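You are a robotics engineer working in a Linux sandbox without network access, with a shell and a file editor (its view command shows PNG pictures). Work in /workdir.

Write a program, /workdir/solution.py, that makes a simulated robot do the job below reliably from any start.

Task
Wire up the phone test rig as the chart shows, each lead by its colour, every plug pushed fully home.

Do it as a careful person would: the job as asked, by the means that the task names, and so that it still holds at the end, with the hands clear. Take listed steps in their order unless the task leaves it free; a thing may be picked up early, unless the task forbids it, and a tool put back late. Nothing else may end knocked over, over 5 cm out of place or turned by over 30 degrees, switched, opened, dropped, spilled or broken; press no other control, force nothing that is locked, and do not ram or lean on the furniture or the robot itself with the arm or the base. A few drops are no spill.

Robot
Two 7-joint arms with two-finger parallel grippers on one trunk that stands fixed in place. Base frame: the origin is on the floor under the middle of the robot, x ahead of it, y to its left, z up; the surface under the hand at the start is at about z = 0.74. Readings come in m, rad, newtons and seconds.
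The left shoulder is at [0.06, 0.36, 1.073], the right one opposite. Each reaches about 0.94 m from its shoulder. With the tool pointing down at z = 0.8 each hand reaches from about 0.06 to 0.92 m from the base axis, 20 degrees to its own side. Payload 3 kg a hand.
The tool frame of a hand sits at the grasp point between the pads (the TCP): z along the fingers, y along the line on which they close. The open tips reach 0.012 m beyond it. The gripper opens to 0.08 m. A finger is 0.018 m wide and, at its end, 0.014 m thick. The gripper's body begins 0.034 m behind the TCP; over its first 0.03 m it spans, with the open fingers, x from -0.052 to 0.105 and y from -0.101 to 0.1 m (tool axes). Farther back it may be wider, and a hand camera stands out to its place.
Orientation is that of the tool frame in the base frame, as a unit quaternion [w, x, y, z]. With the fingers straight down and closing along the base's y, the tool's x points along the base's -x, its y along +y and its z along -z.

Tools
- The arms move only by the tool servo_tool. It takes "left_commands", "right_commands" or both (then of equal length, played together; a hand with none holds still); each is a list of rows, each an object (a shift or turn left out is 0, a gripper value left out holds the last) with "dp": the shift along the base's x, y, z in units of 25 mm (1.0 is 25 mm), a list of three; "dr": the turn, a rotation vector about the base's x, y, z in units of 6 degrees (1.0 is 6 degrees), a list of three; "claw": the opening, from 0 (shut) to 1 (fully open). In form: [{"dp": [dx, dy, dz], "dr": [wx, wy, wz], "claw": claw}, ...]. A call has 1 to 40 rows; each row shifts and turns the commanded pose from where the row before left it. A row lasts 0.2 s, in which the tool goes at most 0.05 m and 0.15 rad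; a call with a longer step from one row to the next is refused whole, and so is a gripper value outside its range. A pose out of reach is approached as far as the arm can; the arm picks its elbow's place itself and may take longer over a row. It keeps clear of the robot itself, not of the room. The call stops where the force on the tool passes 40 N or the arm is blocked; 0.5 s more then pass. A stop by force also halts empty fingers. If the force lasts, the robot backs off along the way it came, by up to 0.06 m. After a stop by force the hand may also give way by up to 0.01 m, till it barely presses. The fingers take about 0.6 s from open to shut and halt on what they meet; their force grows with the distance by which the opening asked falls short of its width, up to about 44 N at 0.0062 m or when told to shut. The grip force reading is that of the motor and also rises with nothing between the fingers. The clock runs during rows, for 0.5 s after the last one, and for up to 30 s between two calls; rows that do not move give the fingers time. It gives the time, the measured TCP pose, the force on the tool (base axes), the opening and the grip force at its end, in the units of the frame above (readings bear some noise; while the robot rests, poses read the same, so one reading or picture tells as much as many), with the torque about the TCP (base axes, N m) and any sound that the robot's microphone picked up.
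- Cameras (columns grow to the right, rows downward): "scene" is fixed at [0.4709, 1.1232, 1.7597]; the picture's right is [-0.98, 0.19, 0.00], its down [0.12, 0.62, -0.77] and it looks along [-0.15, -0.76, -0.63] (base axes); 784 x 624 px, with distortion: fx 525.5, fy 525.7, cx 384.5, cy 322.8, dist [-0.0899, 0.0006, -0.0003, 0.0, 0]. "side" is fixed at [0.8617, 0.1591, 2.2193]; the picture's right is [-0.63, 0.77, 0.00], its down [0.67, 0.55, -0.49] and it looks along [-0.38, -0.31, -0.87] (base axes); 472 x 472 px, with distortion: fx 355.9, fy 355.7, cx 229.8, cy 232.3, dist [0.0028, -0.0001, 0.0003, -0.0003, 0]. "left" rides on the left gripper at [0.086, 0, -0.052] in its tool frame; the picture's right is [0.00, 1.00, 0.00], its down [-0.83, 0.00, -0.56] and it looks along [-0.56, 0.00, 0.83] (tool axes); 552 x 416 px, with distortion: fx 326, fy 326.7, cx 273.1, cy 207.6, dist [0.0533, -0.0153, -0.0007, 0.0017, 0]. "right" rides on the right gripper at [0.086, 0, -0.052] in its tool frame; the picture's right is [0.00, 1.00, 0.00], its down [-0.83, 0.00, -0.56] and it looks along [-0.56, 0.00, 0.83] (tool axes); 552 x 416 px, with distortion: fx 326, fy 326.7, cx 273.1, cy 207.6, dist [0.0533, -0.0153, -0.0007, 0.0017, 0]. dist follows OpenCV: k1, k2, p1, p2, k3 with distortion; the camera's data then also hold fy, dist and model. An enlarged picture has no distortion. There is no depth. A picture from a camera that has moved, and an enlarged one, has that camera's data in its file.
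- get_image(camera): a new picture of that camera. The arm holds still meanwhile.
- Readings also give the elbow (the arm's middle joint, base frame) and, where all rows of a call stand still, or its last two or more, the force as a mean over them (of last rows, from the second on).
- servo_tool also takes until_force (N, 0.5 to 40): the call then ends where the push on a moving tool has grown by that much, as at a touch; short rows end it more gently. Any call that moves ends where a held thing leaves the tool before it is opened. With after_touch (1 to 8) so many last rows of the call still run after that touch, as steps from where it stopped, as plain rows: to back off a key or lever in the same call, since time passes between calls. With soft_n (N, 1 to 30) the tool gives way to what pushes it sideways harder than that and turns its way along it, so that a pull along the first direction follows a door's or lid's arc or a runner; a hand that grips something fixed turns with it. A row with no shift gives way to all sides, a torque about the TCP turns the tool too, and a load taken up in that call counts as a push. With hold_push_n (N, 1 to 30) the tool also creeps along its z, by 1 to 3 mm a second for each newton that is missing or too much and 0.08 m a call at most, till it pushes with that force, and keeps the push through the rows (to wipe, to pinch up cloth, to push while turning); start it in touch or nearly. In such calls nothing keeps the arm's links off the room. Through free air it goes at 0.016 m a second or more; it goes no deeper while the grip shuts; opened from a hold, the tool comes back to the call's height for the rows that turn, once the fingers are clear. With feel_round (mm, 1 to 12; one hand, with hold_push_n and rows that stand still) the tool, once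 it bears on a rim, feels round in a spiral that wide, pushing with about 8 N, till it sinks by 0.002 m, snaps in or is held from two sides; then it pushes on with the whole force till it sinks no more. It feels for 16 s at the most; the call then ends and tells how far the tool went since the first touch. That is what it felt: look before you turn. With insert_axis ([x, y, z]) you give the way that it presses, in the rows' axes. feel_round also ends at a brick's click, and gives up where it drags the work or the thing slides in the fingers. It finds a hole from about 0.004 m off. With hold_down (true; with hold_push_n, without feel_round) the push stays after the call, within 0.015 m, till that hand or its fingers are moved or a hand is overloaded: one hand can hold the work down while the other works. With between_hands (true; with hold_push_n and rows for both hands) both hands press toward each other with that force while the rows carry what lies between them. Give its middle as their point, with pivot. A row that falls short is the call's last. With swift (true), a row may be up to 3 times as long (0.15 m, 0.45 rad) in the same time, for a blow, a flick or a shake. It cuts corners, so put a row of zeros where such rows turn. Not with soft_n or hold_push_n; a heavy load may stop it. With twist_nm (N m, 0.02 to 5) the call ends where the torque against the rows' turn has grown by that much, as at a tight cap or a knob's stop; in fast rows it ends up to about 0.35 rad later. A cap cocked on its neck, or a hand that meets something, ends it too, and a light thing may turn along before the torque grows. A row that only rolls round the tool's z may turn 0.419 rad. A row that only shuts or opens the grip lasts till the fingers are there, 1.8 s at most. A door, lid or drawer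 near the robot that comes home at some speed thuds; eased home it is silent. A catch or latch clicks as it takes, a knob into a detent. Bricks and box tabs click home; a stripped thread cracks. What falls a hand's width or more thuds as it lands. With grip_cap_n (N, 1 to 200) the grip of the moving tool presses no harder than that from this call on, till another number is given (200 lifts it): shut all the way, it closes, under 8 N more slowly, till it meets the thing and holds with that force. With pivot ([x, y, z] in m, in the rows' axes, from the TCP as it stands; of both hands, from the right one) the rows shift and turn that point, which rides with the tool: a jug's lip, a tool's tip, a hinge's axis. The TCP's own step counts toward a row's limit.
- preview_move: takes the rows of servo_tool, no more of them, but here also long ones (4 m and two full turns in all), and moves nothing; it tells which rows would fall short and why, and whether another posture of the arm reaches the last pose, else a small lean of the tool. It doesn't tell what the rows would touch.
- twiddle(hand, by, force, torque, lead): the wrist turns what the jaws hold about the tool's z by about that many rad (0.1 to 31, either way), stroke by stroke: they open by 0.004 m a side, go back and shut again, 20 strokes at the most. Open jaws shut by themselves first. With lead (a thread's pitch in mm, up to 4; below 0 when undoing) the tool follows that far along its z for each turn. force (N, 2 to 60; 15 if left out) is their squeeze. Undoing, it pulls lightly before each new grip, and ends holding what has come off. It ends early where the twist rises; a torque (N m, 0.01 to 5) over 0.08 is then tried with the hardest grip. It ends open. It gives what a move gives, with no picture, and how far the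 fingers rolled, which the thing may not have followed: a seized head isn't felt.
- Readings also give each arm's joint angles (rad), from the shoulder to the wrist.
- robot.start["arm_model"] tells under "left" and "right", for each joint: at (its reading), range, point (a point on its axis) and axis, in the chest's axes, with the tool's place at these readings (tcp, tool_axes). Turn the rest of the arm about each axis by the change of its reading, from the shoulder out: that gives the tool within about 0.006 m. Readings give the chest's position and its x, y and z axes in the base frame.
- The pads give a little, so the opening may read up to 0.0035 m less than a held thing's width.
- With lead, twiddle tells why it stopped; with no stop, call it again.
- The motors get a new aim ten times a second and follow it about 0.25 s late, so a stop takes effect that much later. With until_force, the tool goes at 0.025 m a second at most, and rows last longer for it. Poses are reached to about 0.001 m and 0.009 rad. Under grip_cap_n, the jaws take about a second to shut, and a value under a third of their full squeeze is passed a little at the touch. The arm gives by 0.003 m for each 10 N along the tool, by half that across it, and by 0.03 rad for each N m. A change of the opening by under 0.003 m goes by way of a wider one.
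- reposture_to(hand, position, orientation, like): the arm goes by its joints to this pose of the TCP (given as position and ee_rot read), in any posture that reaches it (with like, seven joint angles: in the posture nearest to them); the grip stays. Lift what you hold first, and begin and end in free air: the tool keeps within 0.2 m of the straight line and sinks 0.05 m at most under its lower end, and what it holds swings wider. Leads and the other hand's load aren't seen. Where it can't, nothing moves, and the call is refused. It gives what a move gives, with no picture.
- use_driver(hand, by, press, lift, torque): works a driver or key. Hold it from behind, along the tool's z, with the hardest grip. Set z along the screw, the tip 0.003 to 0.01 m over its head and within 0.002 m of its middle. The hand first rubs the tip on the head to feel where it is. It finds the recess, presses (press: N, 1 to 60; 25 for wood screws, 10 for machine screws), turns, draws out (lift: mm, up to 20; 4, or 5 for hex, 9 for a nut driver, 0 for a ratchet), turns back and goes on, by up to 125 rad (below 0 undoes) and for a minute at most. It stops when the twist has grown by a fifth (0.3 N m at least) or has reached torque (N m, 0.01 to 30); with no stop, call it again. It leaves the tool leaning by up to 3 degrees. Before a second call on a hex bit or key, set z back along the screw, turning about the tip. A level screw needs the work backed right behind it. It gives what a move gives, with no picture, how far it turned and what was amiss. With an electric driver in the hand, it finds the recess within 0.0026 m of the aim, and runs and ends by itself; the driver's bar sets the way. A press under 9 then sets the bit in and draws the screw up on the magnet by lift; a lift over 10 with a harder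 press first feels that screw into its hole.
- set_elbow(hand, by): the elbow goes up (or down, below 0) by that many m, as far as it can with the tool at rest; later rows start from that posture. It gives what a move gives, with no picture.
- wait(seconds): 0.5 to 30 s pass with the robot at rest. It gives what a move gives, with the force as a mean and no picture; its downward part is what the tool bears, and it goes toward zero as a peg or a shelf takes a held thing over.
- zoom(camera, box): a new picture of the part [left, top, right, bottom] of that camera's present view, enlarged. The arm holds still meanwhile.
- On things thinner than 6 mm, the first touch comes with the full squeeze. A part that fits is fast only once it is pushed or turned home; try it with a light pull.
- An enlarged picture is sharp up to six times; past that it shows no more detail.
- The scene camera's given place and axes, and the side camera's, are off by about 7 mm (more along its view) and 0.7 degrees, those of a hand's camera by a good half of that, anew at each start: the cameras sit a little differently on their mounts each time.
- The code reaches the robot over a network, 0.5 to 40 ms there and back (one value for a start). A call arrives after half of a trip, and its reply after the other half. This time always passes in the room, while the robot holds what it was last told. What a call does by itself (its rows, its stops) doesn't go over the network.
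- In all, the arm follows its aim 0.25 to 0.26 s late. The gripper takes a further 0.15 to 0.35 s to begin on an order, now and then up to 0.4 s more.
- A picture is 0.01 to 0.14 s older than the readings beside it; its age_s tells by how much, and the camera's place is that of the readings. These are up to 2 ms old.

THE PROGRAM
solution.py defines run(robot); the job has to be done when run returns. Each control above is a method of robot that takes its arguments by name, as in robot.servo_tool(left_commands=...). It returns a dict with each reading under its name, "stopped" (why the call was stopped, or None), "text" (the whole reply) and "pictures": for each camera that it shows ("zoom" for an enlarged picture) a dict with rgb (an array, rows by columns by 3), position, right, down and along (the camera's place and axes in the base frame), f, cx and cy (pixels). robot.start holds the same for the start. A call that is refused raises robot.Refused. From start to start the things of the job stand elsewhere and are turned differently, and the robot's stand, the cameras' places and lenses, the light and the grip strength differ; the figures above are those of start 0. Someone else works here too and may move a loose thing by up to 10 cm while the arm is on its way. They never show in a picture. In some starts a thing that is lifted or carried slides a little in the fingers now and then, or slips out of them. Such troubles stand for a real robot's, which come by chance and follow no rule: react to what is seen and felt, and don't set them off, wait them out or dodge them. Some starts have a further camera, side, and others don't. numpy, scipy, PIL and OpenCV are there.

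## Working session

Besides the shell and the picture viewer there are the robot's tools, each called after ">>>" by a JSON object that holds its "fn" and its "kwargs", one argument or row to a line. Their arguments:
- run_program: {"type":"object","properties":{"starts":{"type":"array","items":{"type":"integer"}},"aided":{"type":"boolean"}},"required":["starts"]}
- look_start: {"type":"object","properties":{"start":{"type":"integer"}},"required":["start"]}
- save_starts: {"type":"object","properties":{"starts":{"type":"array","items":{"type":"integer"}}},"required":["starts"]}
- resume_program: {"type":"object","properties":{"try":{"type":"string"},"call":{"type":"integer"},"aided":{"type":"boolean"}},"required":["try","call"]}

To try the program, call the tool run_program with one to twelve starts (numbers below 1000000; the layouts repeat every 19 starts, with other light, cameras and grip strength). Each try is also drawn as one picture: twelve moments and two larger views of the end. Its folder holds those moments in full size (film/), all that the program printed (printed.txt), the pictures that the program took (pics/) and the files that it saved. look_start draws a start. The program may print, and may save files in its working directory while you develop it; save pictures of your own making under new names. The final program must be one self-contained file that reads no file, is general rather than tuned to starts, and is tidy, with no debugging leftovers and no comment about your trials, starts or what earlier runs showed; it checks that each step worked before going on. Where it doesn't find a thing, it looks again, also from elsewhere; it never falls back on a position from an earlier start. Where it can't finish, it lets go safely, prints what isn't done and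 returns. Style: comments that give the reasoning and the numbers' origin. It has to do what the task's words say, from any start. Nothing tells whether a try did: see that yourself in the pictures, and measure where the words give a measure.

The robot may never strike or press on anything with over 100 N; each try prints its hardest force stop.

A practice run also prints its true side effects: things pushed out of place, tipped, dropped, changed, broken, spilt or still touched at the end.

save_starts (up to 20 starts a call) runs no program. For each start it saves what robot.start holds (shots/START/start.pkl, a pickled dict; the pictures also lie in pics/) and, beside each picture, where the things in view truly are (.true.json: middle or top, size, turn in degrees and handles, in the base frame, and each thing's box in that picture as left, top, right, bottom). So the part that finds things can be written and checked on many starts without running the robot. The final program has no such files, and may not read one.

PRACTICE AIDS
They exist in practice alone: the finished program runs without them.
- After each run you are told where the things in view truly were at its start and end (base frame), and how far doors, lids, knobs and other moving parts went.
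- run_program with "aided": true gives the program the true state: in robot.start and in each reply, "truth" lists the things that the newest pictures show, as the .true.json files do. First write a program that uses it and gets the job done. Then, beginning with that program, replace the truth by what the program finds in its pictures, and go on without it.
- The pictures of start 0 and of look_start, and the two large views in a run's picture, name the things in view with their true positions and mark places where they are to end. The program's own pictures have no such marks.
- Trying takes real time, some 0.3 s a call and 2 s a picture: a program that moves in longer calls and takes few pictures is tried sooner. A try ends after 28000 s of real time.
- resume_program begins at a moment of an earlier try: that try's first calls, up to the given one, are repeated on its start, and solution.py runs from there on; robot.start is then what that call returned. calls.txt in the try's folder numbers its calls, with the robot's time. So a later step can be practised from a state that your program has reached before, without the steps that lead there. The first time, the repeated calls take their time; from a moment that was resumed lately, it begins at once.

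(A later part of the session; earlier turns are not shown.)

```bash
cd /workdir && cat src/g_job.py
```

```text
# ---------------------------------------------------------------------------------------------
# The job
# ---------------------------------------------------------------------------------------------

LOOK_TILT = np.radians(15)          # the camera then looks almost straight down
FAR_BACK = -0.19                    # plugs behind this line need a view of their own
SHOW_X, SHOW_Z = -0.075, 0.065      # where a held plug is measured: just clear of the plugged leads
TRAVEL_Z = 0.09                     # with the TCP this high the hand passes over every case
SNAG_FORCE = 5      # N: well over a lead's weight and stiffness, half of what it takes to seat a plug
ROUND = 7           # tries at one lead: each is a little bolder, and the last one starts over
PATIENCE = 4 * ROUND - 1


class Job:
    def __init__(self, robot):
        self.arms = Arms(robot)
        self.hand = None                # the working hand; the other one watches it
        self.wiring = {}                # colour -> its two sockets, from the chart
        self.faulty = []                # sockets whose plugs looked wrong at the last inspection
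        self.plugged = {}               # socket name -> colour
        self.sightings = {}             # colour -> y of its loose plugs when last seen
        self.tries = Counter()          # colour -> tries since one of its plugs went in
        self.stuck = set()              # leads to be moved before they are gripped again
        self.maybe_caught = False       # whether a cable may hang on the working hand's fingers
        self.drift = {hand: np.zeros(3) for hand in HANDS}      # sockets as felt, less as seen
        self.dice = np.random.default_rng(0)

    def free_sockets(self, colour):
        return [socket for socket in self.wiring[colour] if socket.name not in self.plugged]

    def used_sockets(self, colour=None):
        return [socket for socket in SOCKETS if socket.name in self.plugged
                and colour in (None, self.plugged[socket.name])]

    # ----- getting about -----

    def watch_pose(self, y):
        """Where the other hand stands, out of the way, to see a plug held at `y` from the side."""
        side = SIDE[self.hand]
        target = np.array([SHOW_X, side * min(side * y, max(side * socket.place[1] for socket in SOCKETS)), SHOW_Z])
        for effort in np.linspace(0, 1, 11):    # at a long stretch it keeps farther off and leans back
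            pose = looking_at(target, 0.31 + 0.1 * effort, side * np.pi / 2, *np.radians([15, 10, -40 * side * effort]))
            if self.arms.span(OTHER[self.hand], pose) < GREATEST_SPAN:
                break
        return pose

    def travel(self, *path, opening=None, **options):
        """Take the working hand along `path`, with the other one keeping its distance."""
        stopped = self.arms.move({self.hand: path, OTHER[self.hand]: [self.watch_pose(pose.p[1]) for pose in path]},
                                 openings=None if opening is None else {self.hand: opening}, **options)
        if stopped:
            self.maybe_caught = True
            raise Trouble(f"a move of the {self.hand} hand ended early: {stopped}")

    def carry(self, *path):
        self.travel(*path, pace=0.02, until_force=SNAG_FORCE)

    def carry_toward(self, *path):
        """Follow `path` as far as the cables allow."""
        with suppress(Trouble):
            self.carry(*path)

    def feel_to(self, *path, pace=0.005):
        """Move the working hand alone till it meets something. Returns whether it did."""
        return bool(self.arms.move({self.hand: path}, pace, until_force=SNAG_FORCE))

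    def at_height(self, z):
        tool = self.arms.pose(self.hand)
        return tool.shifted((z - tool.p[2]) * Z)

    def hand_for(self, y):
        return "left" if y + self.arms.frame.p[1] > 0 else "right"

    def boldness(self, colour):
        rounds, tries = divmod(self.tries[colour] - 1, ROUND)
        return tries + 2 * rounds

    def workspace(self, colour):
        # If nothing else helps, the arm may fold a little more tightly.
        least_span = LEAST_SPAN - 0.005 * self.boldness(colour)
        return Workspace(self.arms, self.hand, obstacles(self.used_sockets()), least_span)

    # ----- looking -----

    def read_wiring(self):
        """Read the chart that stands behind the instruments, from other places if need be."""
        for distance, y in product((0.45, 0.38), (-0.47, -0.32, -0.62, -0.17, -0.77)):
            self.hand = self.hand_for(y)
            # Aimed low in the picture, the chart is clear of the fingers.
            self.travel(looking_at(np.array([0.25, y, 0.15]), distance, *np.radians([0, 25, -8])))
            self.arms.tag = 'chart'  #DBG
            if wiring := read_chart(self.arms.look(self.hand)):
                return wiring
            log('NOTE chart unread')  #DBG
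        raise Trouble("the chart could not be read")

    def overview_pose(self, y, far_back=False):
        x, tilt = (-0.10, 0) if far_back else (-0.05, LOOK_TILT)
        return camera_at(np.array([x, y, 0.26]), camera_ahead(0, tilt))

    def wide_map(self, hand):
        self.arms.tag, self.arms.next_tag = getattr(self.arms, 'next_tag', 'over'), 'over'  #DBG
        view = self.arms.look(hand)
        return BenchMap(view, self.arms.pose(hand), self.arms.width(hand), (-0.15, view.pose.p[1]), 0.22, 0.001)

    def overview(self, y, near, far_back=False):
        """A map of the bench round `y`, by the hand that can work between there and `near`."""
        y = np.clip(y, -0.9, 0.03)
        self.hand = self.hand_for((2 * y + near) / 3)
        self.travel(self.overview_pose(y, far_back), opening=FULL_OPENING)
        self.arms.mind_elbows()
        return self.wide_map(self.hand)

    def close_map(self, place, reach=0.065, level=PLUG_LEVEL):
        """A map from straight above, so that raised cables show where they really are."""
        foot = np.array([min(place[0], -0.028), place[1], level])
        for lean in np.radians(range(0, 30, 4)):        # close to the robot it has to lean away
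            pose = Pose(foot, turned(lean * Y)) @ camera_at(0.165 * Z, camera_ahead(0, LOOK_TILT))
            if self.arms.span(self.hand, pose) > LEAST_SPAN + 0.015:
                break
        self.travel(pose, opening=FULL_OPENING)
        self.arms.mind_elbows()
        self.arms.tag = 'close %.4f %.4f %.4f %.4f' % (*place, reach, level)  #DBG
        view = self.arms.look(self.hand, [*place, level], 1.4)
        return BenchMap(view, self.arms.pose(self.hand), self.arms.width(self.hand), place, reach, 0.0005, level)

    def course_of(self, colour, bench, cable):
        """A traced cable in space. Two more views, at right angles, show its height however it runs."""
        maps = []
        for side in (0.09, -0.09):
            self.travel(camera_at(np.array([0.03, bench.eye[1] + side, 0.26]), camera_ahead(0, 0)))
            self.arms.next_tag = 'stereo'  #DBG
            maps.append(self.wide_map(self.hand))
        return bench.course(colour, cable, maps)

    def as_seen(self, socket, bench):
        """Where a seated plug shows on a map of the bench."""
        return Plug(bench.apparent(socket.place - BODY_LENGTH / 2 * X), 0, socket.kind, 1)

    def loose_plugs(self, bench, colour):
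        free = self.free_sockets(colour)
        # Any seated plug casts a shadow that may pass for black.
        seated = [self.as_seen(socket, bench) for socket in self.used_sockets(None if colour == "black" else colour)]
        return [plug for plug in bench.plugs(colour, sorted({socket.kind for socket in free}))
                if plug.place[0] < -0.005 and not any(overlap(plug, other) for other in seated)][:len(free)]

    def survey(self):
        """Note where each lead lies. Returns them in the order in which they bury each other least."""
        maps = []
        for stops in ((-0.02, -0.5), (-0.26, -0.74)):
            self.arms.move({hand: [self.overview_pose(y)] for hand, y in zip(HANDS, stops)})
            maps += [self.wide_map(hand) for hand in HANDS]
        harm = Counter()        # (a, b) -> harm of doing a before b
        for colour in self.wiring:
            bench, plugs = max(((bench, self.loose_plugs(bench, colour)) for bench in maps),
                               key=lambda found: sum(plug.score for plug in found[1]))
            if plugs:
                self.sightings[colour] = plugs[0].place[1]
                harm.update({(colour, other): 1.5 for other in bench.lying_on(colour, plugs)})
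                harm.update({(other, colour): sum(covers(hanging_loop(sockets), plug) for plug in plugs)
                             for other, sockets in self.wiring.items()})
        order, waiting = [], list(self.wiring)
        while waiting:
            order.append(min(waiting, key=lambda a: sum(1.5 * harm[a, b] - harm[b, a] for b in waiting if b != a)))
            waiting.remove(order[-1])
        log('SURVEY', {c: round(float(y), 3) for c, y in self.sightings.items()}, order, 'harm', round(sum(harm[a, b] for i, a in enumerate(order) for b in order[i + 1:]), 1), 'was', round(sum(harm[a, b] for i, a in enumerate(list(self.wiring)) for b in list(self.wiring)[i + 1:]), 1))  #DBG
        return order

    def find(self, colour):
        """A map centred on this lead, and its loose plugs; none if they are hidden."""
        home = np.mean([socket.place[1] for socket in self.free_sockets(colour)])
        start = self.sightings.get(colour, home)
        # A plugged lead cannot be far, but a loose one may be anywhere.
        shifts = (0, 0.2, -0.2) if self.used_sockets(colour) else (0, 0.2, -0.2, 0.4, -0.4, 0.6, -0.6)
        seen = []
        for y, far_back in product([start + shift for shift in shifts if -1.0 < start + shift < 0.15], (False, True)):
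            bench = self.overview(y, home, far_back)
            plugs = self.loose_plugs(bench, colour)
            seen += plugs
            # A poor match is taken at first; if that leads nowhere, a better one is looked for.
            if plugs and plugs[0].score > (0.3 if self.tries[colour] < 3 else 0.5):
                break
        if seen:
            x, y = max(seen, key=lambda plug: plug.score).place
            self.sightings[colour] = y
            if not plugs or abs(y - bench.eye[1]) > 0.08 or far_back != (x < FAR_BACK):
                bench = self.overview(y, home, x < FAR_BACK)
                plugs = self.loose_plugs(bench, colour)
        return bench, plugs

    def clutter(self, colour, bench, plug, cable):
        # From a socket the cable hangs for about 13 cm before it lies on the bench.
        hanging = [bench.cable(colour, self.as_seen(socket, bench), 0.13) for socket in self.used_sockets(colour)]
        return bench.clutter(colour, plug, cable, hanging, set(self.plugged.values()))

    # ----- gripping and letting go -----

    def grip_at(self, tool, opening, shut=0.0, pace=0.005):
        """Come straight down to `tool` and shut the fingers, unless they land high on something."""
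        arms, hover = self.arms, tool.shifted(0.04 * Z)
        self.travel(tool.shifted(max(0.045, TRAVEL_Z - tool.p[2]) * Z), opening=opening)
        arms.move({self.hand: [hover]}, 0.02)
        arms.settle(self.hand, hover)
        self.maybe_caught = True
        if self.feel_to(tool.shifted(0.006 * Z)) or self.feel_to(tool, pace=pace) or arms.force(self.hand)[2] > 2:
            short = arms.pose(self.hand).p[2] - tool.p[2]
            if short > 0.006:       # more than a cable's thickness
                raise Trouble(f"the fingers landed on something {short:.3f} m too high")
            arms.move({self.hand: [arms.pose(self.hand).shifted(0.0005 * Z)]})
        arms.set_fingers(self.hand, shut)

    def fingers_bare(self):
        self.arms.set_fingers(self.hand, 0)
        self.arms.tag = 'fingers'  #DBG
        caught = cable_on_fingers(self.arms.look(self.hand), self.arms.pose(self.hand))
        log('FINGERS', round(float(cable_on_fingers.values), 2), self.arms.width(self.hand))  #DBG
        return not caught and self.arms.width(self.hand) < 0.0015

    def shake_off(self, first_side):
        """Slide a cable off the ledge behind a pad: slacken it, then sweep the open hand both ways."""
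        log('NOTE shake off')  #DBG
        spot = self.at_height(min(self.arms.pose(self.hand).p[2], 0.07))
        spot.p[0] = np.clip(spot.p[0], -0.12, SHOW_X)
        self.carry_toward(spot)
        self.arms.set_fingers(self.hand, 0.05)
        for side in (first_side, -first_side, 0):
            end = spot.shifted(0.09 * side * spot.r[:, 1])
            self.carry_toward(end.shifted(min(0, SHOW_X - end.p[0]) * X))

    def let_go(self):
        """Open the fingers a little and rise to travel height, with no cable caught on them."""
        if self.maybe_caught:
            if self.arms.width(self.hand) < 0.02:
                self.arms.set_fingers(self.hand, self.arms.width(self.hand) + 0.008)
            for side in (1, -1, 1, -1):
                if not self.feel_to(self.at_height(TRAVEL_Z)) and self.fingers_bare():
                    break
                self.shake_off(side)
            else:
                self.feel_to(self.at_height(TRAVEL_Z))
        self.maybe_caught = False

    def lay_down(self, tool):
        """Lay what is held down at this tool pose, or as near to it as its cable allows."""
        here = self.arms.pose(self.hand)
        if here.p[0] > SHOW_X and here.p[2] > 0.025:
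            self.feel_to(here.shifted((SHOW_X - here.p[0]) * X))
        height = max(self.arms.pose(self.hand).p[2], 0.06 * (np.linalg.norm((here.p - tool.p)[:2]) > 0.04))
        self.carry_toward(self.at_height(height), tool.shifted((height - tool.p[2]) * Z))
        self.feel_to(self.at_height(tool.p[2] + 0.003))

    # ----- pulling a plug into the clear -----

    def pull_clear(self, colour, bench, plug, cable):
        """Draw a plug out from under other leads, or away from the cases, by its cable."""
        used, boldness = self.used_sockets(colour), self.boldness(colour)
        pull = plan_pull(self.course_of(colour, bench, cable), bench, self.clutter(colour, bench, plug, cable),
                         self.workspace(colour), used[0].place if used else None,
                         lambda n: boldness * self.dice.random(n))
        if pull: log('PULL', colour, pull.cost, pull.start.p, np.degrees(wrap(pull.start.heading)), pull.end.p, np.degrees(wrap(pull.end.heading)), 'spot', *pull.spot)  #DBG
        if pull is None or pull.cost > 13 + 4 * boldness and self.tries[colour] % ROUND:
            raise Blocked(f"the {colour} cable cannot be reached")
        # Shut to half the cable's thickness the fingers hold it well and do not wedge on it.
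        self.grip_at(pull.start, PINCH_OPENING, shut=0.0012, pace=0.001)
        log('PINCH', self.arms.width(self.hand), self.arms.pose(self.hand).p[2] - pull.start.p[2])  #DBG
        if self.arms.width(self.hand) < 0.002:
            raise Trouble(f"the fingers missed the {colour} cable")
< truncated lines 268-353 >
... the other hand, that both hands and its cable can reach."""
        side, space, options = SIDE[self.hand], self.workspace(colour), []
        anchor = (self.used_sockets(colour) or self.wiring[colour])[0].place
        for x, shift, turn in product((-0.13, -0.17, -0.21), np.arange(-0.08, 0.25, 0.04), np.radians((50, 65, 80))):
            # At this height the other hand's camera and body stay 7 cm above the bench.
            plug = Pose([x, anchor[1] - side * shift, 0.15], turned(-side * turn * Z) @ turned(-np.radians(20) * Y))
            if (space.turns_to(plug.p[:2], plug.heading)
                    and self.arms.span(self.hand, plug @ held.inverse()) > LEAST_SPAN + 0.03
                    and LEAST_SPAN + 0.03 < self.arms.span(OTHER[self.hand], plug @ TIP_GRIP) < GREATEST_SPAN - 0.03):
                options.append((np.linalg.norm(plug.p - anchor) - 0.05 * turn, plug))
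        if not options:
            raise Trouble(f"the hands cannot meet at the {colour} plug")
        return min(options, key=lambda option: option[0])[1]

    def roll_over(self, colour, kind, held):
        """Roll a plug held on edge by a quarter turn, with the other hand holding its tip. Returns the new hold."""
        arms, helper = self.arms, OTHER[self.hand]
        self.carry(self.meeting_place(colour, held) @ held.inverse())
        plug = arms.pose(self.hand) @ held
        ready, clear = (plug @ TIP_GRIP.shifted(distance * X) for distance in (0.02, 0.08))
        try:
            arms.move({helper: [clear, ready]}, 0.02, {helper: 0.02})
            arms.settle(helper, ready)
            arms.move({helper: [plug @ TIP_GRIP]}, 0.005, until_force=SNAG_FORCE)
            arms.set_fingers(helper, 0)
            log('TIP', arms.width(helper))  #DBG
            if arms.width(helper) < 0.0015:
                raise Trouble(f"the {helper} hand missed the tip of the {colour} plug")
            arms.set_fingers(self.hand, 0.04)
            # Tilted by 35 degrees, the working hand keeps its camera out of the other's swing.
            held, grip = plain_hold(kind, 35), arms.pose(helper)
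            arms.move({self.hand: [plug @ held.inverse()]}, 0.005)
            arms.move({helper: [grip @ Pose(r=turned(SIDE[self.hand] * roll * Z))
                                for roll in np.radians(range(15, 91, 15))]})
            arms.set_fingers(self.hand, 0)
            log('ROLLED', arms.width(self.hand))  #DBG
        finally:
            arms.set_fingers(helper, 0.02)
            arms.move({helper: [Pose(clear.p, arms.pose(helper).r), self.watch_pose(plug.p[1])]})
        return held

    def before_socket(self, socket, held):
        """The tool pose that lays the held plug on the bench, facing its socket."""
        return lying(Plug((-0.12, socket.place[1]), 0, socket.kind, 1)) @ held.inverse()

    def plug_in(self, colour, plug, socket, grip, covered):
        """Take `plug` to `socket`; `covered` says that a cable lies over its front."""
        arms = self.arms
        self.stuck.add(colour)
        self.grip_at(grip.tool, grip.opening)
        # The width in the fingers tells the two ends of a USB lead apart better than the picture.
        fitting = [s for s in [socket] + self.free_sockets(colour) if self.holds(s.kind)]
        if not fitting:
            raise Trouble(f"the fingers closed to {arms.width(self.hand):.4f} m on the {colour} plug")
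        socket, tool = fitting[0], arms.pose(self.hand)
        held = tool.inverse() @ lying(plug._replace(heading=grip.facing, kind=socket.kind))
        held.p[1] = 0
        rest = tool.shifted([*(-(0.032 if covered else 0.008) * toward(plug.heading)), 0])
        # On a long way the lead is lifted higher, so that it does not sweep the others along.
        way = abs(socket.place[1] - plug.place[1]) + 0.05 * abs(wrap(grip.facing))
        height = np.interp(way, (0.05, 0.15), (0.07, 0.10))
        try:
            self.carry(rest.shifted(0.006 * Z), rest.shifted(height * Z),
                       Pose([SHOW_X, socket.place[1], height]) @ held.inverse())
            rest = self.before_socket(socket, held)
            if self.insertion_pose(socket, held):
                self.seat(colour, socket, held)
                self.tries[colour] = 0
            else:       # this grip has no room at a tall case, but now the plug can be taken afresh
                self.lay_down(rest)
                self.sightings[colour] = socket.place[1]
            self.stuck.discard(colour)
        except Trouble:
            if arms.width(self.hand) > 0.0015:
                self.lay_down(rest)
            else:
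                self.stuck.discard(colour)
            self.sightings[colour] = arms.pose(self.hand).p[1]
            raise
        self.let_go()

    # ----- choosing what to do -----

    def grip_for(self, colour, bench, plug):
        clutter = self.clutter(colour, bench, plug, bench.cable(colour, plug, 0.05))
        grip = plan_grip(plug, bench, clutter, self.workspace(colour))
        front = placed([*plug.place, plug.heading], patch((0.008, 0.032), (0, 0.003)))
        return grip, bench.at(clutter, front)[..., 0].mean() > 0.06

    def choose(self, colour, bench, plugs):
        """The plug to take next and its socket."""
        options = []
        for plug in plugs:
            grip, _ = self.grip_for(colour, bench, plug)
            for socket in (socket for socket in self.free_sockets(colour) if socket.kind == plug.kind):
                # A short way leaves the second plug where it is, unless the cable then hangs over it.
                cable = np.linspace((-0.05, socket.place[1]), plug.place - 0.15 * toward(plug.heading), 30)
                options.append((min(grip.cost if grip else 15, 15) + 30 * abs(plug.place[1] - socket.place[1])
                                + sum(4 * covers(cable, other) for other in plugs if other is not plug)
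                                - 8 * plug.score + self.boldness(colour) * self.dice.random(), plug, socket))
        return min(options, key=lambda option: option[0])[1:]

    def advance(self, colour):
        """Take one step with this lead: plug one end in, or else move it to where it can be gripped."""
        bench, plugs = self.find(colour)
        log('FOUND', colour, [(round(p.score, 2), p.place.round(3).tolist(), round(np.degrees(p.heading)), p.kind) for p in plugs])  #DBG
        if not plugs:
            return self.dig_out(colour)
        plug, socket = self.choose(colour, bench, plugs)
        if others := [other.place[1] for other in plugs if other is not plug]:
            self.sightings[colour] = others[0]
        close = self.close_map(plug.place)
        same = [other for other in close.plugs(colour, [plug.kind]) if np.linalg.norm(other.place - plug.place) < 0.02]
        if same:
            plug = same[0]
            grip, covered = self.grip_for(colour, close, plug)
            log('CLOSE', colour, plug.score, plug.place, np.degrees(plug.heading), socket.name, 'grip', grip and (round(float(grip.cost), 1), round(float(grip.opening), 4), round(np.degrees(grip.tool.heading)), round(np.degrees(np.arccos(min(1, -grip.tool.r[2, 2]))))), covered, 'HIGH' if grip and plan_grip.gap > LOW_GAP else '')  #DBG
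            # Now and then a stuck plug is simply gripped again, in case its cable is no help.
            free = colour not in self.stuck or self.tries[colour] % 4 == 3
            if free and grip and grip.cost < 5 + 2 * self.boldness(colour):
                return self.plug_in(colour, plug, socket, grip, covered)
        elif self.tries[colour] % 2:
            raise Trouble(f"the {colour} plug was not there on a closer look")
        cable = bench.cable(colour, plug, 0.31)
        middle = (cable[:, 1].min() + cable[:, 1].max()) / 2
        if abs(middle - bench.eye[1]) > 0.06:       # the cable runs off toward the picture's side
            bench = self.overview(middle, middle)
            cable = bench.cable(colour, plug, 0.31)
        return self.pull_clear(colour, bench, plug, cable)

    def still_to_try(self, colours):
        return [colour for colour in colours if self.free_sockets(colour) and self.tries[colour] < PATIENCE]

    def wire(self, order):
        """Plug the leads in, in this order as far as they allow it."""
        while waiting := self.still_to_try(order):
            if self.arms.reading['time'] > 3000: break  #DBG
            colour, blocked = waiting[0], False
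            self.tries[colour] += 1
            self.arms.sounds.clear()
            log('=====', colour, self.tries[colour], self.arms.reading['time'])  #DBG
            try:
                if self.tries[colour] % ROUND == 0 and self.used_sockets(colour):
                    self.press(self.used_sockets(colour)[0], afresh=True, untangle=True)
                else:
                    self.advance(colour)
            except Trouble as trouble:
                log('TROUBLE', trouble)  #DBG
                blocked = isinstance(trouble, Blocked)
                self.let_go()
            if "pop" in self.arms.sounds:       # a plug came out
                for socket in self.inspect():
                    self.press(socket, afresh=True)
            if blocked or self.tries[colour] % 4 == 0 and self.tries[colour]:
                order.append(order.pop(order.index(colour)))        # the others may make way for it

    # ----- plugs that are in -----

    def untangle(self, colour, socket, held):
        """Lift a lead by the held plug till it hangs free and untwists; lay it back on top of the others."""
        start = Pose([SHOW_X, socket.place[1], 0.1]) @ held.inverse()
        y = np.mean([end.place[1] for end in self.wiring[colour]]) + self.dice.uniform(-0.04, 0.04)
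        self.sightings[colour] = y
        self.stuck.discard(colour)
        self.carry_toward(start, Pose([-0.1, y, CABLE_LENGTH + 0.08], start.r))
        # Drawn backward as it lands, the loose plug comes to face the sockets.
        self.carry_toward(Pose([-0.15, y, min(self.arms.pose(self.hand).p[2], 0.25)], start.r))
        self.carry(start)

    def press(self, socket, afresh, untangle=False):
        """Grip a seated plug and push it home once more; if `afresh`, draw it out and seat it anew."""
        arms, colour = self.arms, self.plugged[socket.name]
        log('=====', 'lift' if untangle else 'redo' if afresh else 'press', socket.name.replace(' ', '_'), arms.reading['time'])  #DBG
        self.hand = self.hand_for(socket.place[1])
        held = plain_hold(socket.kind, 20)
        try:
            self.grip_at(self.insertion_pose(socket, held).shifted(-0.002 * X), KINDS[socket.kind].width + 0.011)
            if not self.holds(socket.kind):
                if arms.width(self.hand) < 0.006:
                    del self.plugged[socket.name]
                raise Trouble(f"the fingers closed to {arms.width(self.hand):.4f} m at {socket.name}")
            if afresh:
                del self.plugged[socket.name]
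                arms.move({self.hand: [arms.pose(self.hand).shifted(-0.025 * X)]}, 0.005)
                if untangle:
                    self.untangle(colour, socket, held)
                self.seat(colour, socket, held)
            else:
                self.push_home(socket, held, 18, 1)
        except Trouble as trouble:
            log('TROUBLE', trouble)  #DBG
            if socket.name not in self.plugged:
                self.sightings[colour] = socket.place[1]
                if self.holds(socket.kind):
                    self.lay_down(self.before_socket(socket, held))
        self.let_go()

    def inspect(self):
        """Look at the plugs from above, three sockets at a time. Returns those that are not home."""
        faulty = []
        for first in range(0, len(SOCKETS), 3):
            if not (sockets := [socket for socket in SOCKETS[first:first + 3] if socket.name in self.plugged]):
                continue
            middle = np.mean([SOCKETS[first + i].place[1] for i in (0, 2)])
            self.hand = self.hand_for(middle)
            panel = self.close_map((-0.028, middle), 0.075, SOCKET_Z)
            panel.seen &= panel.points[..., 0] < -0.003     # the glossy fronts mirror the plugs
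            for socket in sockets:
                home = np.array([self.drift[self.hand][0] - BODY_LENGTH / 2, socket.place[1], 0])
                guesses = guesses_round(home - 0.009 * X, (0.010, 0.003, 0.18), (21, 7, 7))
                fit, quality = search(panel.outline_scorer(socket.kind, self.plugged[socket.name]),
                                      guesses, (0.001, 0.001, 0.03))
                log('CHECK', socket.name, self.plugged[socket.name], round(quality, 2), ((fit - home) * (1e3, 1e3, 57.3)).round(1))  #DBG
                # The camera places a seated plug to about 1 mm and 2 degrees; a loose one sags and skews.
                if quality < 0.08 or (np.abs(fit - home) > (0.003, 0.0038, 0.08)).any():
                    faulty.append(socket)
        return faulty

    # ----- the whole -----

    def work(self):
        self.arms.find_rig()
        self.wiring = self.read_wiring()
        order = self.survey()
        self.wire(order)
        self.faulty = self.inspect()
        for _ in range(3):
            for socket in self.faulty:
                self.press(socket, afresh=True)
            self.wire(order)
            # A tug on its cable can draw a plug out by less than a picture shows for certain.
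            for socket in self.used_sockets():
                self.press(socket, afresh=False)
            self.faulty = self.inspect()
            if not self.faulty and not self.still_to_try(self.wiring):
                break
        for y in (-0.7, -0.4, -0.1):  #DBG
            self.overview(y, y)  #DBG

    def stand_clear(self):
        """Put down anything still held, then raise both hands well above the bench."""
        arms = self.arms
        if self.hand:
            if 0.002 < arms.width(self.hand) < 0.017 and arms.pose(self.hand).p[0] < -0.03:
                self.lay_down(self.at_height(FINGER_REACH))
            self.let_go()
            arms.move({hand: [Pose([-0.12, arms.pose(hand).p[1], 0.3], arms.pose(hand).r)] for hand in HANDS})

    def report(self):
        undone = [f"the {colour} lead is not plugged into {socket.name}"
                  for colour in self.wiring for socket in self.free_sockets(colour)]
        undone += [f"the plug in {socket.name} may not be fully home" for socket in self.faulty]
        if not self.wiring:
            undone = ["no lead is plugged in"]
        if undone:
            print("Not done: " + "; ".join(undone))
        else:
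            print(f"All {len(self.plugged)} plugs are home as the chart shows.")


def run(robot):
    job = Job(robot)
    for stage in (job.work, job.stand_clear):
        try:
            stage()
        except (Trouble, robot.Refused) as trouble:
            print("Stopped:", trouble)
    job.report()
```

```bash
cd /workdir && sed -n 266,356p src/g_job.py
```

```text
        if self.arms.width(self.hand) < 0.002:
            raise Trouble(f"the fingers missed the {colour} cable")
        self.stuck.discard(colour)
        self.sightings[colour] = pull.spot[1]
        try:
            self.carry(pull.start.shifted(0.012 * Z), pull.end.shifted(0.01 * Z))
        finally:
            self.feel_to(self.at_height(pull.end.p[2] + 0.003))
        self.let_go()

    def dig_out(self, colour):
        """Follow a lead from its plugged end to where it disappears, and pull on that end."""
        if not self.used_sockets(colour):
            raise Trouble(f"no {colour} plug was seen")
        socket = self.used_sockets(colour)[0]
        y = socket.place[1]
        for _ in range(2):      # the second look is from between the two ends
            bench = self.overview(y, socket.place[1])
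            cable = bench.cable(colour, self.as_seen(socket, bench), CABLE_LENGTH + 0.05)[::-1] + (0, 0, np.pi)
            y = (socket.place[1] + cable[0, 1]) / 2
        self.pull_clear(colour, bench, Plug(cable[0, :2], cable[0, 2] + np.pi, socket.kind, 0), cable)

    # ----- plugging in -----

    def holds(self, kind):
        # The pads give, so the opening reads about 0.7 mm less than the plug's width.
        return abs(self.arms.width(self.hand) + 0.0007 - KINDS[kind].width) < 0.0017

    def insertion_pose(self, socket, held):
        """The tool with its plug home, or None; if the hand needs the room, the plug may slope a little."""
        home = Pose(socket.place + self.drift[self.hand] * (0, 1, 1))
        boxes = obstacles([other for other in self.used_sockets() if other is not socket])
        for slope in np.radians([0, -3, 3, -6, 6]):
            tool = home @ Pose(r=turned(slope * Y)) @ Pose(-BODY_LENGTH / 2 * X) @ held.inverse()
            if tool.r[0, 2] < np.sin(np.radians(42)) and clearance(tool, KINDS[socket.kind].width, boxes) > 0.0005:
                return tool
        return None

    def push_home(self, socket, held, force, feel):
        """Push till the plug sinks no more. Returns whether it snapped in, and how far it is off."""
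        arms = self.arms
        heard = len(arms.sounds)
        arms.servo({self.hand: [{}] * 3}, hold_push_n=force, feel_round=feel, insert_axis=list(arms.frame.r[:, 0]))
        off = (arms.pose(self.hand) @ held).apply(BODY_LENGTH / 2 * X) - socket.place
        log('INSERT', socket.name, self.hand, force, 'off', (off * 1e3).round(1), 'drift', (self.drift[self.hand] * 1e3).round(1), arms.sounds[heard:], arms.reading['time'])  #DBG
        return "snap" in arms.sounds[heard:], off

    def measure(self, colour, socket, expected):
        """Show the held plug to the other hand. Returns how it sits in the fingers, and how surely."""
        arms, scorers = self.arms, []
        for z in (SHOW_Z, SHOW_Z + 0.035):
            self.carry(Pose([SHOW_X, socket.place[1], z]) @ expected.inverse())
            arms.tag = 'side %s %s %s' % (colour, socket.kind, ' '.join('%.5f' % v for v in np.r_[expected.p, Rotation.from_matrix(expected.r).as_rotvec()]))  #DBG
            view = arms.look(OTHER[self.hand], (arms.pose(self.hand) @ expected).p, 3)
            scorers.append(side_scorer(view, arms.pose(self.hand), expected, socket.kind, colour))
            held, quality = measure_hold(scorers, expected)
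            log('HOLD', quality, ((expected.inverse() @ held).p * 1e3).round(1), np.degrees(expected.turn_to(held)[1]), arms.width(self.hand))  #DBG
            # A surprising result may come from the cables behind it, so then that background is changed.
            shift, turn = np.linalg.norm([held.p - expected.p, held.turn_to(expected)], axis=1)
            if quality > 0.25 and shift < 0.004 and turn < 0.08:
                break
        return held, quality

    def seat(self, colour, socket, held):
        """Feel the held plug into its socket and push it home."""
        arms, hand = self.arms, self.hand
        for _ in range(3):
            held, quality = self.measure(colour, socket, held)
            home = self.insertion_pose(socket, held)
            if quality < 0.1 or not self.holds(socket.kind) or home is None:
                raise Trouble(f"the {colour} plug sits badly in the fingers")
            before = home.shifted(-(KINDS[socket.kind].tip + 0.003) * X)
            if self.feel_to(before.shifted(-0.008 * X), before):
                raise Trouble(f"the {colour} plug caught before {socket.name}")
            arms.settle(hand, before)
            # The catch takes about 10 N; a plug that went in a little askew needs more.
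            snapped, off = self.push_home(socket, held, 18, 4)
            if not snapped and off[0] > 0.002 - KINDS[socket.kind].tip:
                snapped, off = self.push_home(socket, held, 28, 1)
            if snapped:
                self.drift[hand] += 0.4 * np.clip(off - self.drift[hand], -0.002, 0.002)
                self.plugged[socket.name] = colour
                return
            arms.move({hand: [arms.pose(hand).shifted(-0.025 * X)]}, 0.005)
        raise Trouble(f"the {colour} plug did not snap into {socket.name}")

    def meeting_place(self, colour, held):
        """A pose for the held plug, pointing up at the other hand, that both hands and its cable can reach."""
        side, space, options = SIDE[self.hand], self.workspace(colour), []
        anchor = (self.used_sockets(colour) or self.wiring[colour])[0].place
        for x, shift, turn in product((-0.13, -0.17, -0.21), np.arange(-0.08, 0.25, 0.04), np.radians((50, 65, 80))):
```

```bash
cd /workdir && cat src/a_model.py src/e_grip.py
```

```text
"""Wire up the phone test rig as its chart shows.

1. The two hand cameras are calibrated on the rig's own sockets, and the chart is read.
2. Plug by plug: one hand finds the plug from above and picks it up, the other hand's camera
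   measures from the side how it sits in the fingers, and it is felt into its socket until it
   snaps home. A plug that lies under other leads is first drawn clear by its cable. After each
   release the hand looks at its own fingers, so that it carries no cable away.
3. All plugs are inspected and pushed home once more, and both hands are raised clear.

Places are in the bench frame (metres): the origin lies on the bench under the leftmost socket, x
points into the instruments, y to the left and z up. Loose plugs therefore have x < 0.
"""
from collections import Counter, namedtuple
from contextlib import suppress
from itertools import accumulate, product

import cv2
import numpy as np
from scipy.optimize import least_squares
from scipy.spatial.transform import Rotation
import pickle  #DBG
LOG = []  #DBG
def log(*a):  #DBG
    if not LOG: LOG.append(open('log.txt', 'w'))  #DBG
    print(*[np.round(v, 4).tolist() if isinstance(v, (np.ndarray, float)) else v for v in a], file=LOG[0], flush=True)  #DBG

# ---------------------------------------------------------------------------------------------
# The equipment. Sizes are the parts' own, measured in calibrated close-up pictures.
# ---------------------------------------------------------------------------------------------

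BENCH_Z = 0.74          # the bench top in the base frame, as the robot's data sheet gives it
SOCKET_PITCH = 0.038
SOCKET_Z = 0.036
BOX_MARGIN = 0.025      # a case reaches this far beyond its outer sockets
BOX_DEPTH = 0.15

# Name, height, distance from the previous socket to its first one, and its sockets.
INSTRUMENTS = [
    ("SUPPLY", 0.102, 0.0, [("-", "banana"), ("+", "banana")]),
    ("METER", 0.093, 0.073, [("A", "banana"), ("COM", "banana"), ("V", "banana")]),
    ("FIXTURE", 0.070, 0.072, [("GND", "banana"), ("BATT", "banana"), ("TEST", "banana"),
                               ("UART", "uart"), ("AUDIO", "audio"), ("USB", "usb-c")]),
    ("PROGRAMMER", 0.070, 0.068, [("UART", "uart"), ("AUDIO", "audio"), ("USB", "usb-c"),
                                  ("12V", "barrel")]),
    ("HUB", 0.070, 0.065, [("1", "usb-a"), ("2", "usb-a"), ("12V", "barrel")]),
]

# Width and height of the moulded body, length of the metal tip, and the half sizes of the inner
# outline printed round the socket (one number for a circle).
Kind = namedtuple("Kind", "width height tip outline")
KINDS = {
    "banana": Kind(0.011, 0.011, 0.016, (0.0029,)),
    "audio": Kind(0.010, 0.010, 0.014, (0.0027,)),
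    "barrel": Kind(0.011, 0.011, 0.0095, (0.0037,)),
    "uart": Kind(0.015, 0.012, 0.013, (0.0068, 0.005)),
    "usb-c": Kind(0.012, 0.007, 0.0065, (0.0052, 0.0024)),
    "usb-a": Kind(0.016, 0.008, 0.010, (0.007, 0.0032)),
}
# A twist in its cable may roll a flat plug onto its edge; it then looks and feels like another kind.
ON_EDGE = {name: name + " on edge" for name, kind in KINDS.items() if kind.width > kind.height}
KINDS.update({ON_EDGE[name]: Kind(height, width, tip, outline[::-1])
              for name, (width, height, tip, outline) in KINDS.items() if name in ON_EDGE})
BODY_LENGTH = 0.028     # of every plug
BOOT_LENGTH = 0.009     # the tapered strain relief behind the body
CABLE_LENGTH = 0.40

# Hue (degrees) and saturation of the coloured leads once the grey bench is balanced to neutral.
HUES = {"pink": (337, 0.40), "red": (2, 0.62), "orange": (23, 0.70), "yellow": (45, 0.70),
        "green": (132, 0.52), "blue": (220, 0.65), "purple": (268, 0.48)}
COLOURS = list(HUES) + ["black", "white"]
CASE_COLOURS = {"METER": "yellow", "PROGRAMMER": "red", "HUB": "blue"}

Socket = namedtuple("Socket", "name kind place")


def lay_out_rig():
    """The sockets from left to right, and each instrument's case as (low corner, high corner)."""
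    sockets, cases, y = [], {}, 0.0
    for box, height, gap, ports in INSTRUMENTS:
        first = y - gap
        for i, (label, kind) in enumerate(ports):
            y = first - i * SOCKET_PITCH
            sockets.append(Socket(f"{box} {label}", kind, np.array([0.0, y, SOCKET_Z])))
        cases[box] = (np.array([0.0, y - BOX_MARGIN, 0.0]),
                      np.array([BOX_DEPTH, first + BOX_MARGIN, height]))
    return sockets, cases


SOCKETS, CASES = lay_out_rig()
X, Y, Z = np.eye(3)


class Trouble(Exception):
    """A step did not work; the message says what was seen or felt."""


class Blocked(Trouble):
    """A lead cannot be reached for now without disturbing others."""


# ---------------------------------------------------------------------------------------------
# Poses
# ---------------------------------------------------------------------------------------------

class Pose:
    """A rigid placement: position p and rotation matrix r."""

    def __init__(self, p=(0, 0, 0), r=np.eye(3)):
        self.p, self.r = np.array(p, float), np.array(r, float)

    def __matmul__(self, other):
        return Pose(self.apply(other.p), self.r @ other.r)

    def apply(self, points):
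        return np.asarray(points) @ self.r.T + self.p

    def inverse(self):
        return Pose(-self.r.T @ self.p, self.r.T)

    def shifted(self, by):
        return Pose(self.p + by, self.r)

    def turn_to(self, other):
        return Rotation.from_matrix(other.r @ self.r.T).as_rotvec()

    def toward(self, other, share):
        return Pose(self.p + share * (other.p - self.p), turned(share * self.turn_to(other)) @ self.r)

    @property
    def heading(self):
        return np.arctan2(self.r[1, 0], self.r[0, 0])


def turned(rotation_vector):
    return Rotation.from_rotvec(rotation_vector).as_matrix()


def unit(v):
    return v / np.linalg.norm(v, axis=-1, keepdims=True)


def wrap(angle):
    return (angle + np.pi) % (2 * np.pi) - np.pi


def camera_behind(heading, tilt):
    """Fingers down but for `tilt` toward `heading`; the camera trails and looks that way."""
    return turned(heading * Z) @ turned(-tilt * Y) @ np.diag([-1.0, 1.0, -1.0])


def camera_ahead(heading, tilt):
    """The same with the hand turned round, so that the tilt lifts the camera over the cases."""
    return camera_behind(heading + np.pi, -tilt)


def ramp(value, low, high):
    return np.clip((value - low) / (high - low), 0, 1)


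# ---------------------------------------------------------------------------------------------
# Where the hand fits
# ---------------------------------------------------------------------------------------------

def prism(outline, half_width):
    """Points, 6 mm apart, on a part with this outline in the tool's x-z plane."""
    sides = [np.linspace(a, b, int(np.hypot(*np.subtract(a, b)) / 0.006) + 2)
             for a, b in zip(outline, outline[1:])]
    across = np.linspace(-half_width, half_width, int(half_width / 0.003) + 2)
    return np.array([(x, y, z) for x, z in np.vstack(sides) for y in across])


HAND_SHAPE = np.vstack([
    prism([(-0.021, -0.1), (-0.021, -0.034), (0.021, -0.034), (0.021, -0.1)], 0.103),   # body
    prism([(-0.052, -0.081), (-0.052, -0.043), (-0.029, -0.043)], 0.016),               # box on its back
    prism([(0.021, -0.082), (0.072, -0.063), (0.095, -0.048), (0.108, -0.069)], 0.016)])  # camera


def hand_shape(opening):
    """Points on the hand in its own frame; the fingers thicken to 27 mm toward the body."""
    finger = np.array([(x, opening / 2 + share * np.interp(-z, (0.01, 0.03), (FINGER_THICKNESS, 0.027)), z)
                       for x in (-FINGER_HALF_WIDTH, 0, FINGER_HALF_WIDTH) for share in (0, 0.5, 1)
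                       for z in np.linspace(-0.034, FINGER_REACH, 9)])
    return np.vstack([HAND_SHAPE, finger, finger * (1, -1, 1)])


def obstacles(plugged):
    """Boxes round all that is rigid: the cases, the fixture's clamp and the plugs in sockets."""
    low, high = CASES["FIXTURE"]
    boxes = [*CASES.values(), (low + (0.04, 0.03, 0), high + (0, -0.03, 0.013))]
    for socket in plugged:
        half = np.array([0, KINDS[socket.kind].width, KINDS[socket.kind].height]) / 2
        boxes.append((socket.place - half - (BODY_LENGTH + BOOT_LENGTH) * X, socket.place + half))
    return np.array(boxes)


def clearance(tool, opening, boxes):
    points = tool.apply(hand_shape(opening))[:, None]
    return np.maximum(boxes[:, 0] - points, points - boxes[:, 1]).max(-1).min()


LOW_GAP, HIGH_GAP = 0.001, 0.0042       # under the fingertips; a cable is 3.5 mm thick


def grip_pose(place, heading, tilt, gap=LOW_GAP):
    """The tool with its fingertips centred on `place` and their lowest edge `gap` over the bench."""
    rotation = camera_ahead(heading, tilt)
    tips = np.array([*place, gap + FINGER_HALF_WIDTH * abs(np.sin(tilt))])
    return Pose(tips - FINGER_REACH * rotation[:, 2], rotation)


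def lying(plug):
    """The pose of a plug that lies flat: x along it toward the tip, z up."""
    return Pose([*plug.place, KINDS[plug.kind].height / 2], turned(plug.heading * Z))


def plain_hold(kind, tilt):
    """The pose of a plug in the tool frame when it is gripped 2 mm behind its middle at this tilt."""
    return grip_pose((-0.002, 0), 0, np.radians(tilt)).inverse() @ lying(Plug((0, 0), 0, kind, 1))


# The other hand, in a plug's frame, holding it end-on by its metal tip, 1 mm short of the body.
TIP_GRIP = Pose((BODY_LENGTH / 2 + 0.001 + FINGER_REACH) * X, camera_behind(np.pi, np.pi / 2))


def hands_apart(held):
    """Whether there is room for the `TIP_GRIP` on a plug that is `held` like this."""
    one, other = held.inverse().apply(hand_shape(0.01)), TIP_GRIP.apply(hand_shape(0.02))
    return np.linalg.norm(one[:, None] - other, axis=-1).min() > 0.005


class Workspace:
    """The poses that one hand can take over the bench, clear of the `boxes`."""

    def __init__(self, arms, hand, boxes, least_span):
        self.arms, self.hand, self.boxes, self.least_span = arms, hand, boxes, least_span

    def turns_to(self, place, heading):
        # From the arm's joint ranges, with the elbow out: the farther inward it reaches, the more.
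        inward_turn = min(np.radians(58) + 1.2 * self.arms.inward(self.hand, [*place, 0]), 1.7)
        return -inward_turn <= SIDE[self.hand] * wrist_turn(self.hand, heading) <= np.pi

    def grip_pose(self, place, heading, opening, tilts, gap=LOW_GAP):
        """The grip pose at the first of these tilts (degrees) with room to come down to it, or None."""
        for tilt in np.radians(tilts):
            tool = grip_pose(place, heading, tilt, gap)
            if self.arms.span(self.hand, tool) > self.least_span and all(
                    clearance(tool.shifted(rise * Z), opening, self.boxes) > 0.0025 for rise in (0, 0.015, 0.03)):
                return tool
        return None


def crowding(bench, clutter, spots, opening, margin=0.0, at_edge=0.05, lying=1.0):
    """How much is in the way of the fingers at these (x, y, heading) spots.

    A lying cable that comes between the fingers is caught there and counts about 10 times
    `lying`; under a finger's outer edge it counts `at_edge` times that. A finger cannot get
    past what stands higher.
    """
    reach = opening / 2 + FINGER_THICKNESS + 0.001
    points = patch((-0.011 - margin, 0.011 + margin), (0, reach + margin), 0.001 + margin / 10)
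    weights = lying * np.interp(np.abs(points[:, 1]), (opening / 2 + margin, reach + margin), (1, at_edge))
    things, high, _ = np.moveaxis(bench.at(clutter, placed(spots, points)), -1, 0)
    return (things * weights + high).mean(1) * 130


# Grips and pulls are ranked by a cost on the scale of `crowding`: 1 is a blemish, 10 a likely failure.
Grip = namedtuple("Grip", "cost tool opening facing")       # facing: the plug's heading once gripped


def plan_grip(plug, bench, clutter, space):
    """The best way to take a plug by its body, or None."""
    options, width = [], KINDS[plug.kind].width
    for skew, back, room, turn in product(np.radians([0, 10, -10, 20, -20, 32, -32]),
                                          (0.002, -0.002, 0.006, 0.010), (0.0045, 0.0025), (0, np.pi)):
        facing, place = plug.heading + skew, plug.place - back * toward(plug.heading)
        # The hand is turned round only where the wrist cannot follow the plug.
        if space.turns_to(place, facing + turn) and not (turn and space.turns_to(place, facing)):
            # The closing pads turn a skewed plug straight, if they have room for its corners.
            opening = width + 2 * room + 0.02 * abs(np.sin(skew))
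            cost = 4 * abs(skew) + 150 * abs(back - 0.002) + 250 * (0.0045 - room) + 0.5 * turn
            # Held a little higher, the fingers close over a cable alongside, but not over one across.
            across = bench.at(clutter, placed([*place, plug.heading], patch((-0.016, 0.016), (0, width / 2 - 0.001))))
            for gap, lying, extra in ((LOW_GAP, 1, 0), (HIGH_GAP, 0.15, 2 + 100 * across[..., 0].mean())):
                options.append((cost + extra + crowding(bench, clutter, [*place, facing], opening, lying=lying)[0],
                                place, facing, opening, turn, gap))
    for cost, place, facing, opening, turn, gap in sorted(options, key=lambda option: option[0]):
        # A tilt of 20 degrees carries the camera over the tallest case with some to spare.
        if tool := space.grip_pose(place, facing + turn, opening, (0,) if turn else (20, 28, 35, 10, 0, -10, -20), gap):
            plan_grip.gap = gap  #DBG
            return Grip(cost, tool, opening, facing)
    return None


PINCH_OPENING = 0.013
PULLS = np.array(list(product(np.radians(np.arange(-100, 101, 20)), np.arange(0.03, 0.15, 0.012))))
Pull = namedtuple("Pull", "cost start end spot")


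def plan_pull(course, bench, clutter, space, anchor, dice):
    """Where to pinch a cable, and where to draw it to, so that its plug trails into the clear.

    `anchor` is where the lead's other end is plugged in, if it is. `dice(n)` gives random costs.
    """
    def pinch_pose(place, heading, gap):
        return space.grip_pose(place, heading, PINCH_OPENING, (0, 15, 25, 35, -10, -20), gap)

    covered, _, moored = bench.at(clutter, bench.apparent(course[None, :, :3]))[0].T
    # A loose lead that lies across this one is dragged along, and the two tangle.
    dragged = np.maximum.accumulate(ramp(covered - moored, 0.4, 0.8))
    options, (bends, lengths), plug = [], PULLS.T, course[0, :2]
    for i in range(6, min(len(course) - 2, 50)):    # from just behind the boot to 30 cm from the plug
        if covered[i - 1:i + 2].mean() > 0.5:
            continue
        place, (height, sure), run = course[i, :2], course[i, 2:], course[i + 2, :3] - course[i - 2, :3]
        away = np.arctan2(run[1], run[0])
        # A raised cable is taken 8 mm up the pads, clear of those that lie. The middle of a lying
        # one is only 2 mm up, so for it the fingers go down till they touch the bench.
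        gap, lying = (max(height - 0.008, HIGH_GAP), 0.15) if height > 0.009 else (-0.001, 1)
        own = np.delete(course, np.s_[i - 4:i + 5], 0)
        under_fingers = (np.abs(offsets_from(Plug(place, away, None, 0), own[:, :2])) < (0.012, 0.024)).all(1)
        fouled = (under_fingers & (own[:, 2] > gap)).any()      # by another bight of the same cable
        ends = place + lengths[:, None] * toward(away + bends)
        # The cable first runs half straight; then the plug trails after the hand.
        trail = (i * TRACE_STEP + np.linalg.norm(place - plug)) / 2
        distances, facings = np.hypot(*(plug - ends).T), np.arctan2(*(plug - ends).T[::-1])
        spots = ends + np.minimum(distances, trail)[:, None] * toward(facings)
        room = -spots[:, 0] - 0.07 - 0.05 * np.abs(np.sin(facings))        # for the hand before the cases
        # On their way the fingers would hook any plugged lead that they cross.
        hooked = bench.at(clutter, np.linspace(place, ends, 15))[..., 2].max(0)
        # Once let go the cable springs and swings the plug aside, so the spot gets a wide margin.
        costs = (1.5 * crowding(bench, clutter, [*place, away], PINCH_OPENING, 0.0015, 1, lying)[0]
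                 + 10 * fouled + 7 * hooked + 8 * dragged[i] + 5 * (1 - sure) + 5 * unit(run)[2] ** 2
                 + crowding(bench, clutter, np.column_stack([spots, facings]), 0.02, 0.01)
                 + 0.1 * i + np.abs(bends) + 12 * lengths + facings ** 2 + dice(1) + dice(len(PULLS))
                 + 300 * np.maximum(0, [-room, -0.2 - spots[:, 0]]).sum(0) + 6 * ramp(trail - distances, -0.025, 0))
        possible = (BENCH_EDGE[0] + 0.04 < ends[:, 0]) & (ends[:, 0] < -0.07) & (ends[:, 1] < BENCH_EDGE[1] - 0.04)
        if anchor is not None:
            possible &= np.linalg.norm(ends - anchor[:2], axis=1) < CABLE_LENGTH + 0.045 - i * TRACE_STEP
        best = [k for k in np.argsort(costs) if possible[k]][:5]
        options += [(costs[k], place, away, gap, ends[k], bends[k], spots[k]) for k in best]
    for cost, place, away, gap, end, bend, spot in sorted(options, key=lambda option: option[0]):
        # The hand may face either way along the cable, and turns with it as far as it can.
        for heading in sorted(wrap(away + np.array([0, np.pi])), key=abs):
            lasts = [last for last in heading + bend * np.linspace(1, -1, 11) if space.turns_to(end, last)]
            if (lasts and space.turns_to(place, heading) and (start := pinch_pose(place, heading, gap))
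                    and (finish := pinch_pose(end, lasts[0], LOW_GAP))):
                return Pull(cost, start, finish, spot)
    return None


def hanging_loop(sockets):
    """Where a lead comes to lie with both its plugs in: about a parabola out from their boots."""
    left, right = (socket.place[1] for socket in sockets)
    depth = np.sqrt(max((0.45 * CABLE_LENGTH) ** 2 - (left - right) ** 2 / 4, 0))
    return np.column_stack([-BODY_LENGTH - BOOT_LENGTH - depth * (1 - np.linspace(-1, 1, 80) ** 2),
                            np.linspace(left, right, 80)])


def covers(line, plug):
    """0..1: how surely a cable that is to lie along `line` will be in the way of gripping `plug`."""
    return ramp(-np.linalg.norm(line - plug.place, axis=1).min(), -0.03, -0.012)
```

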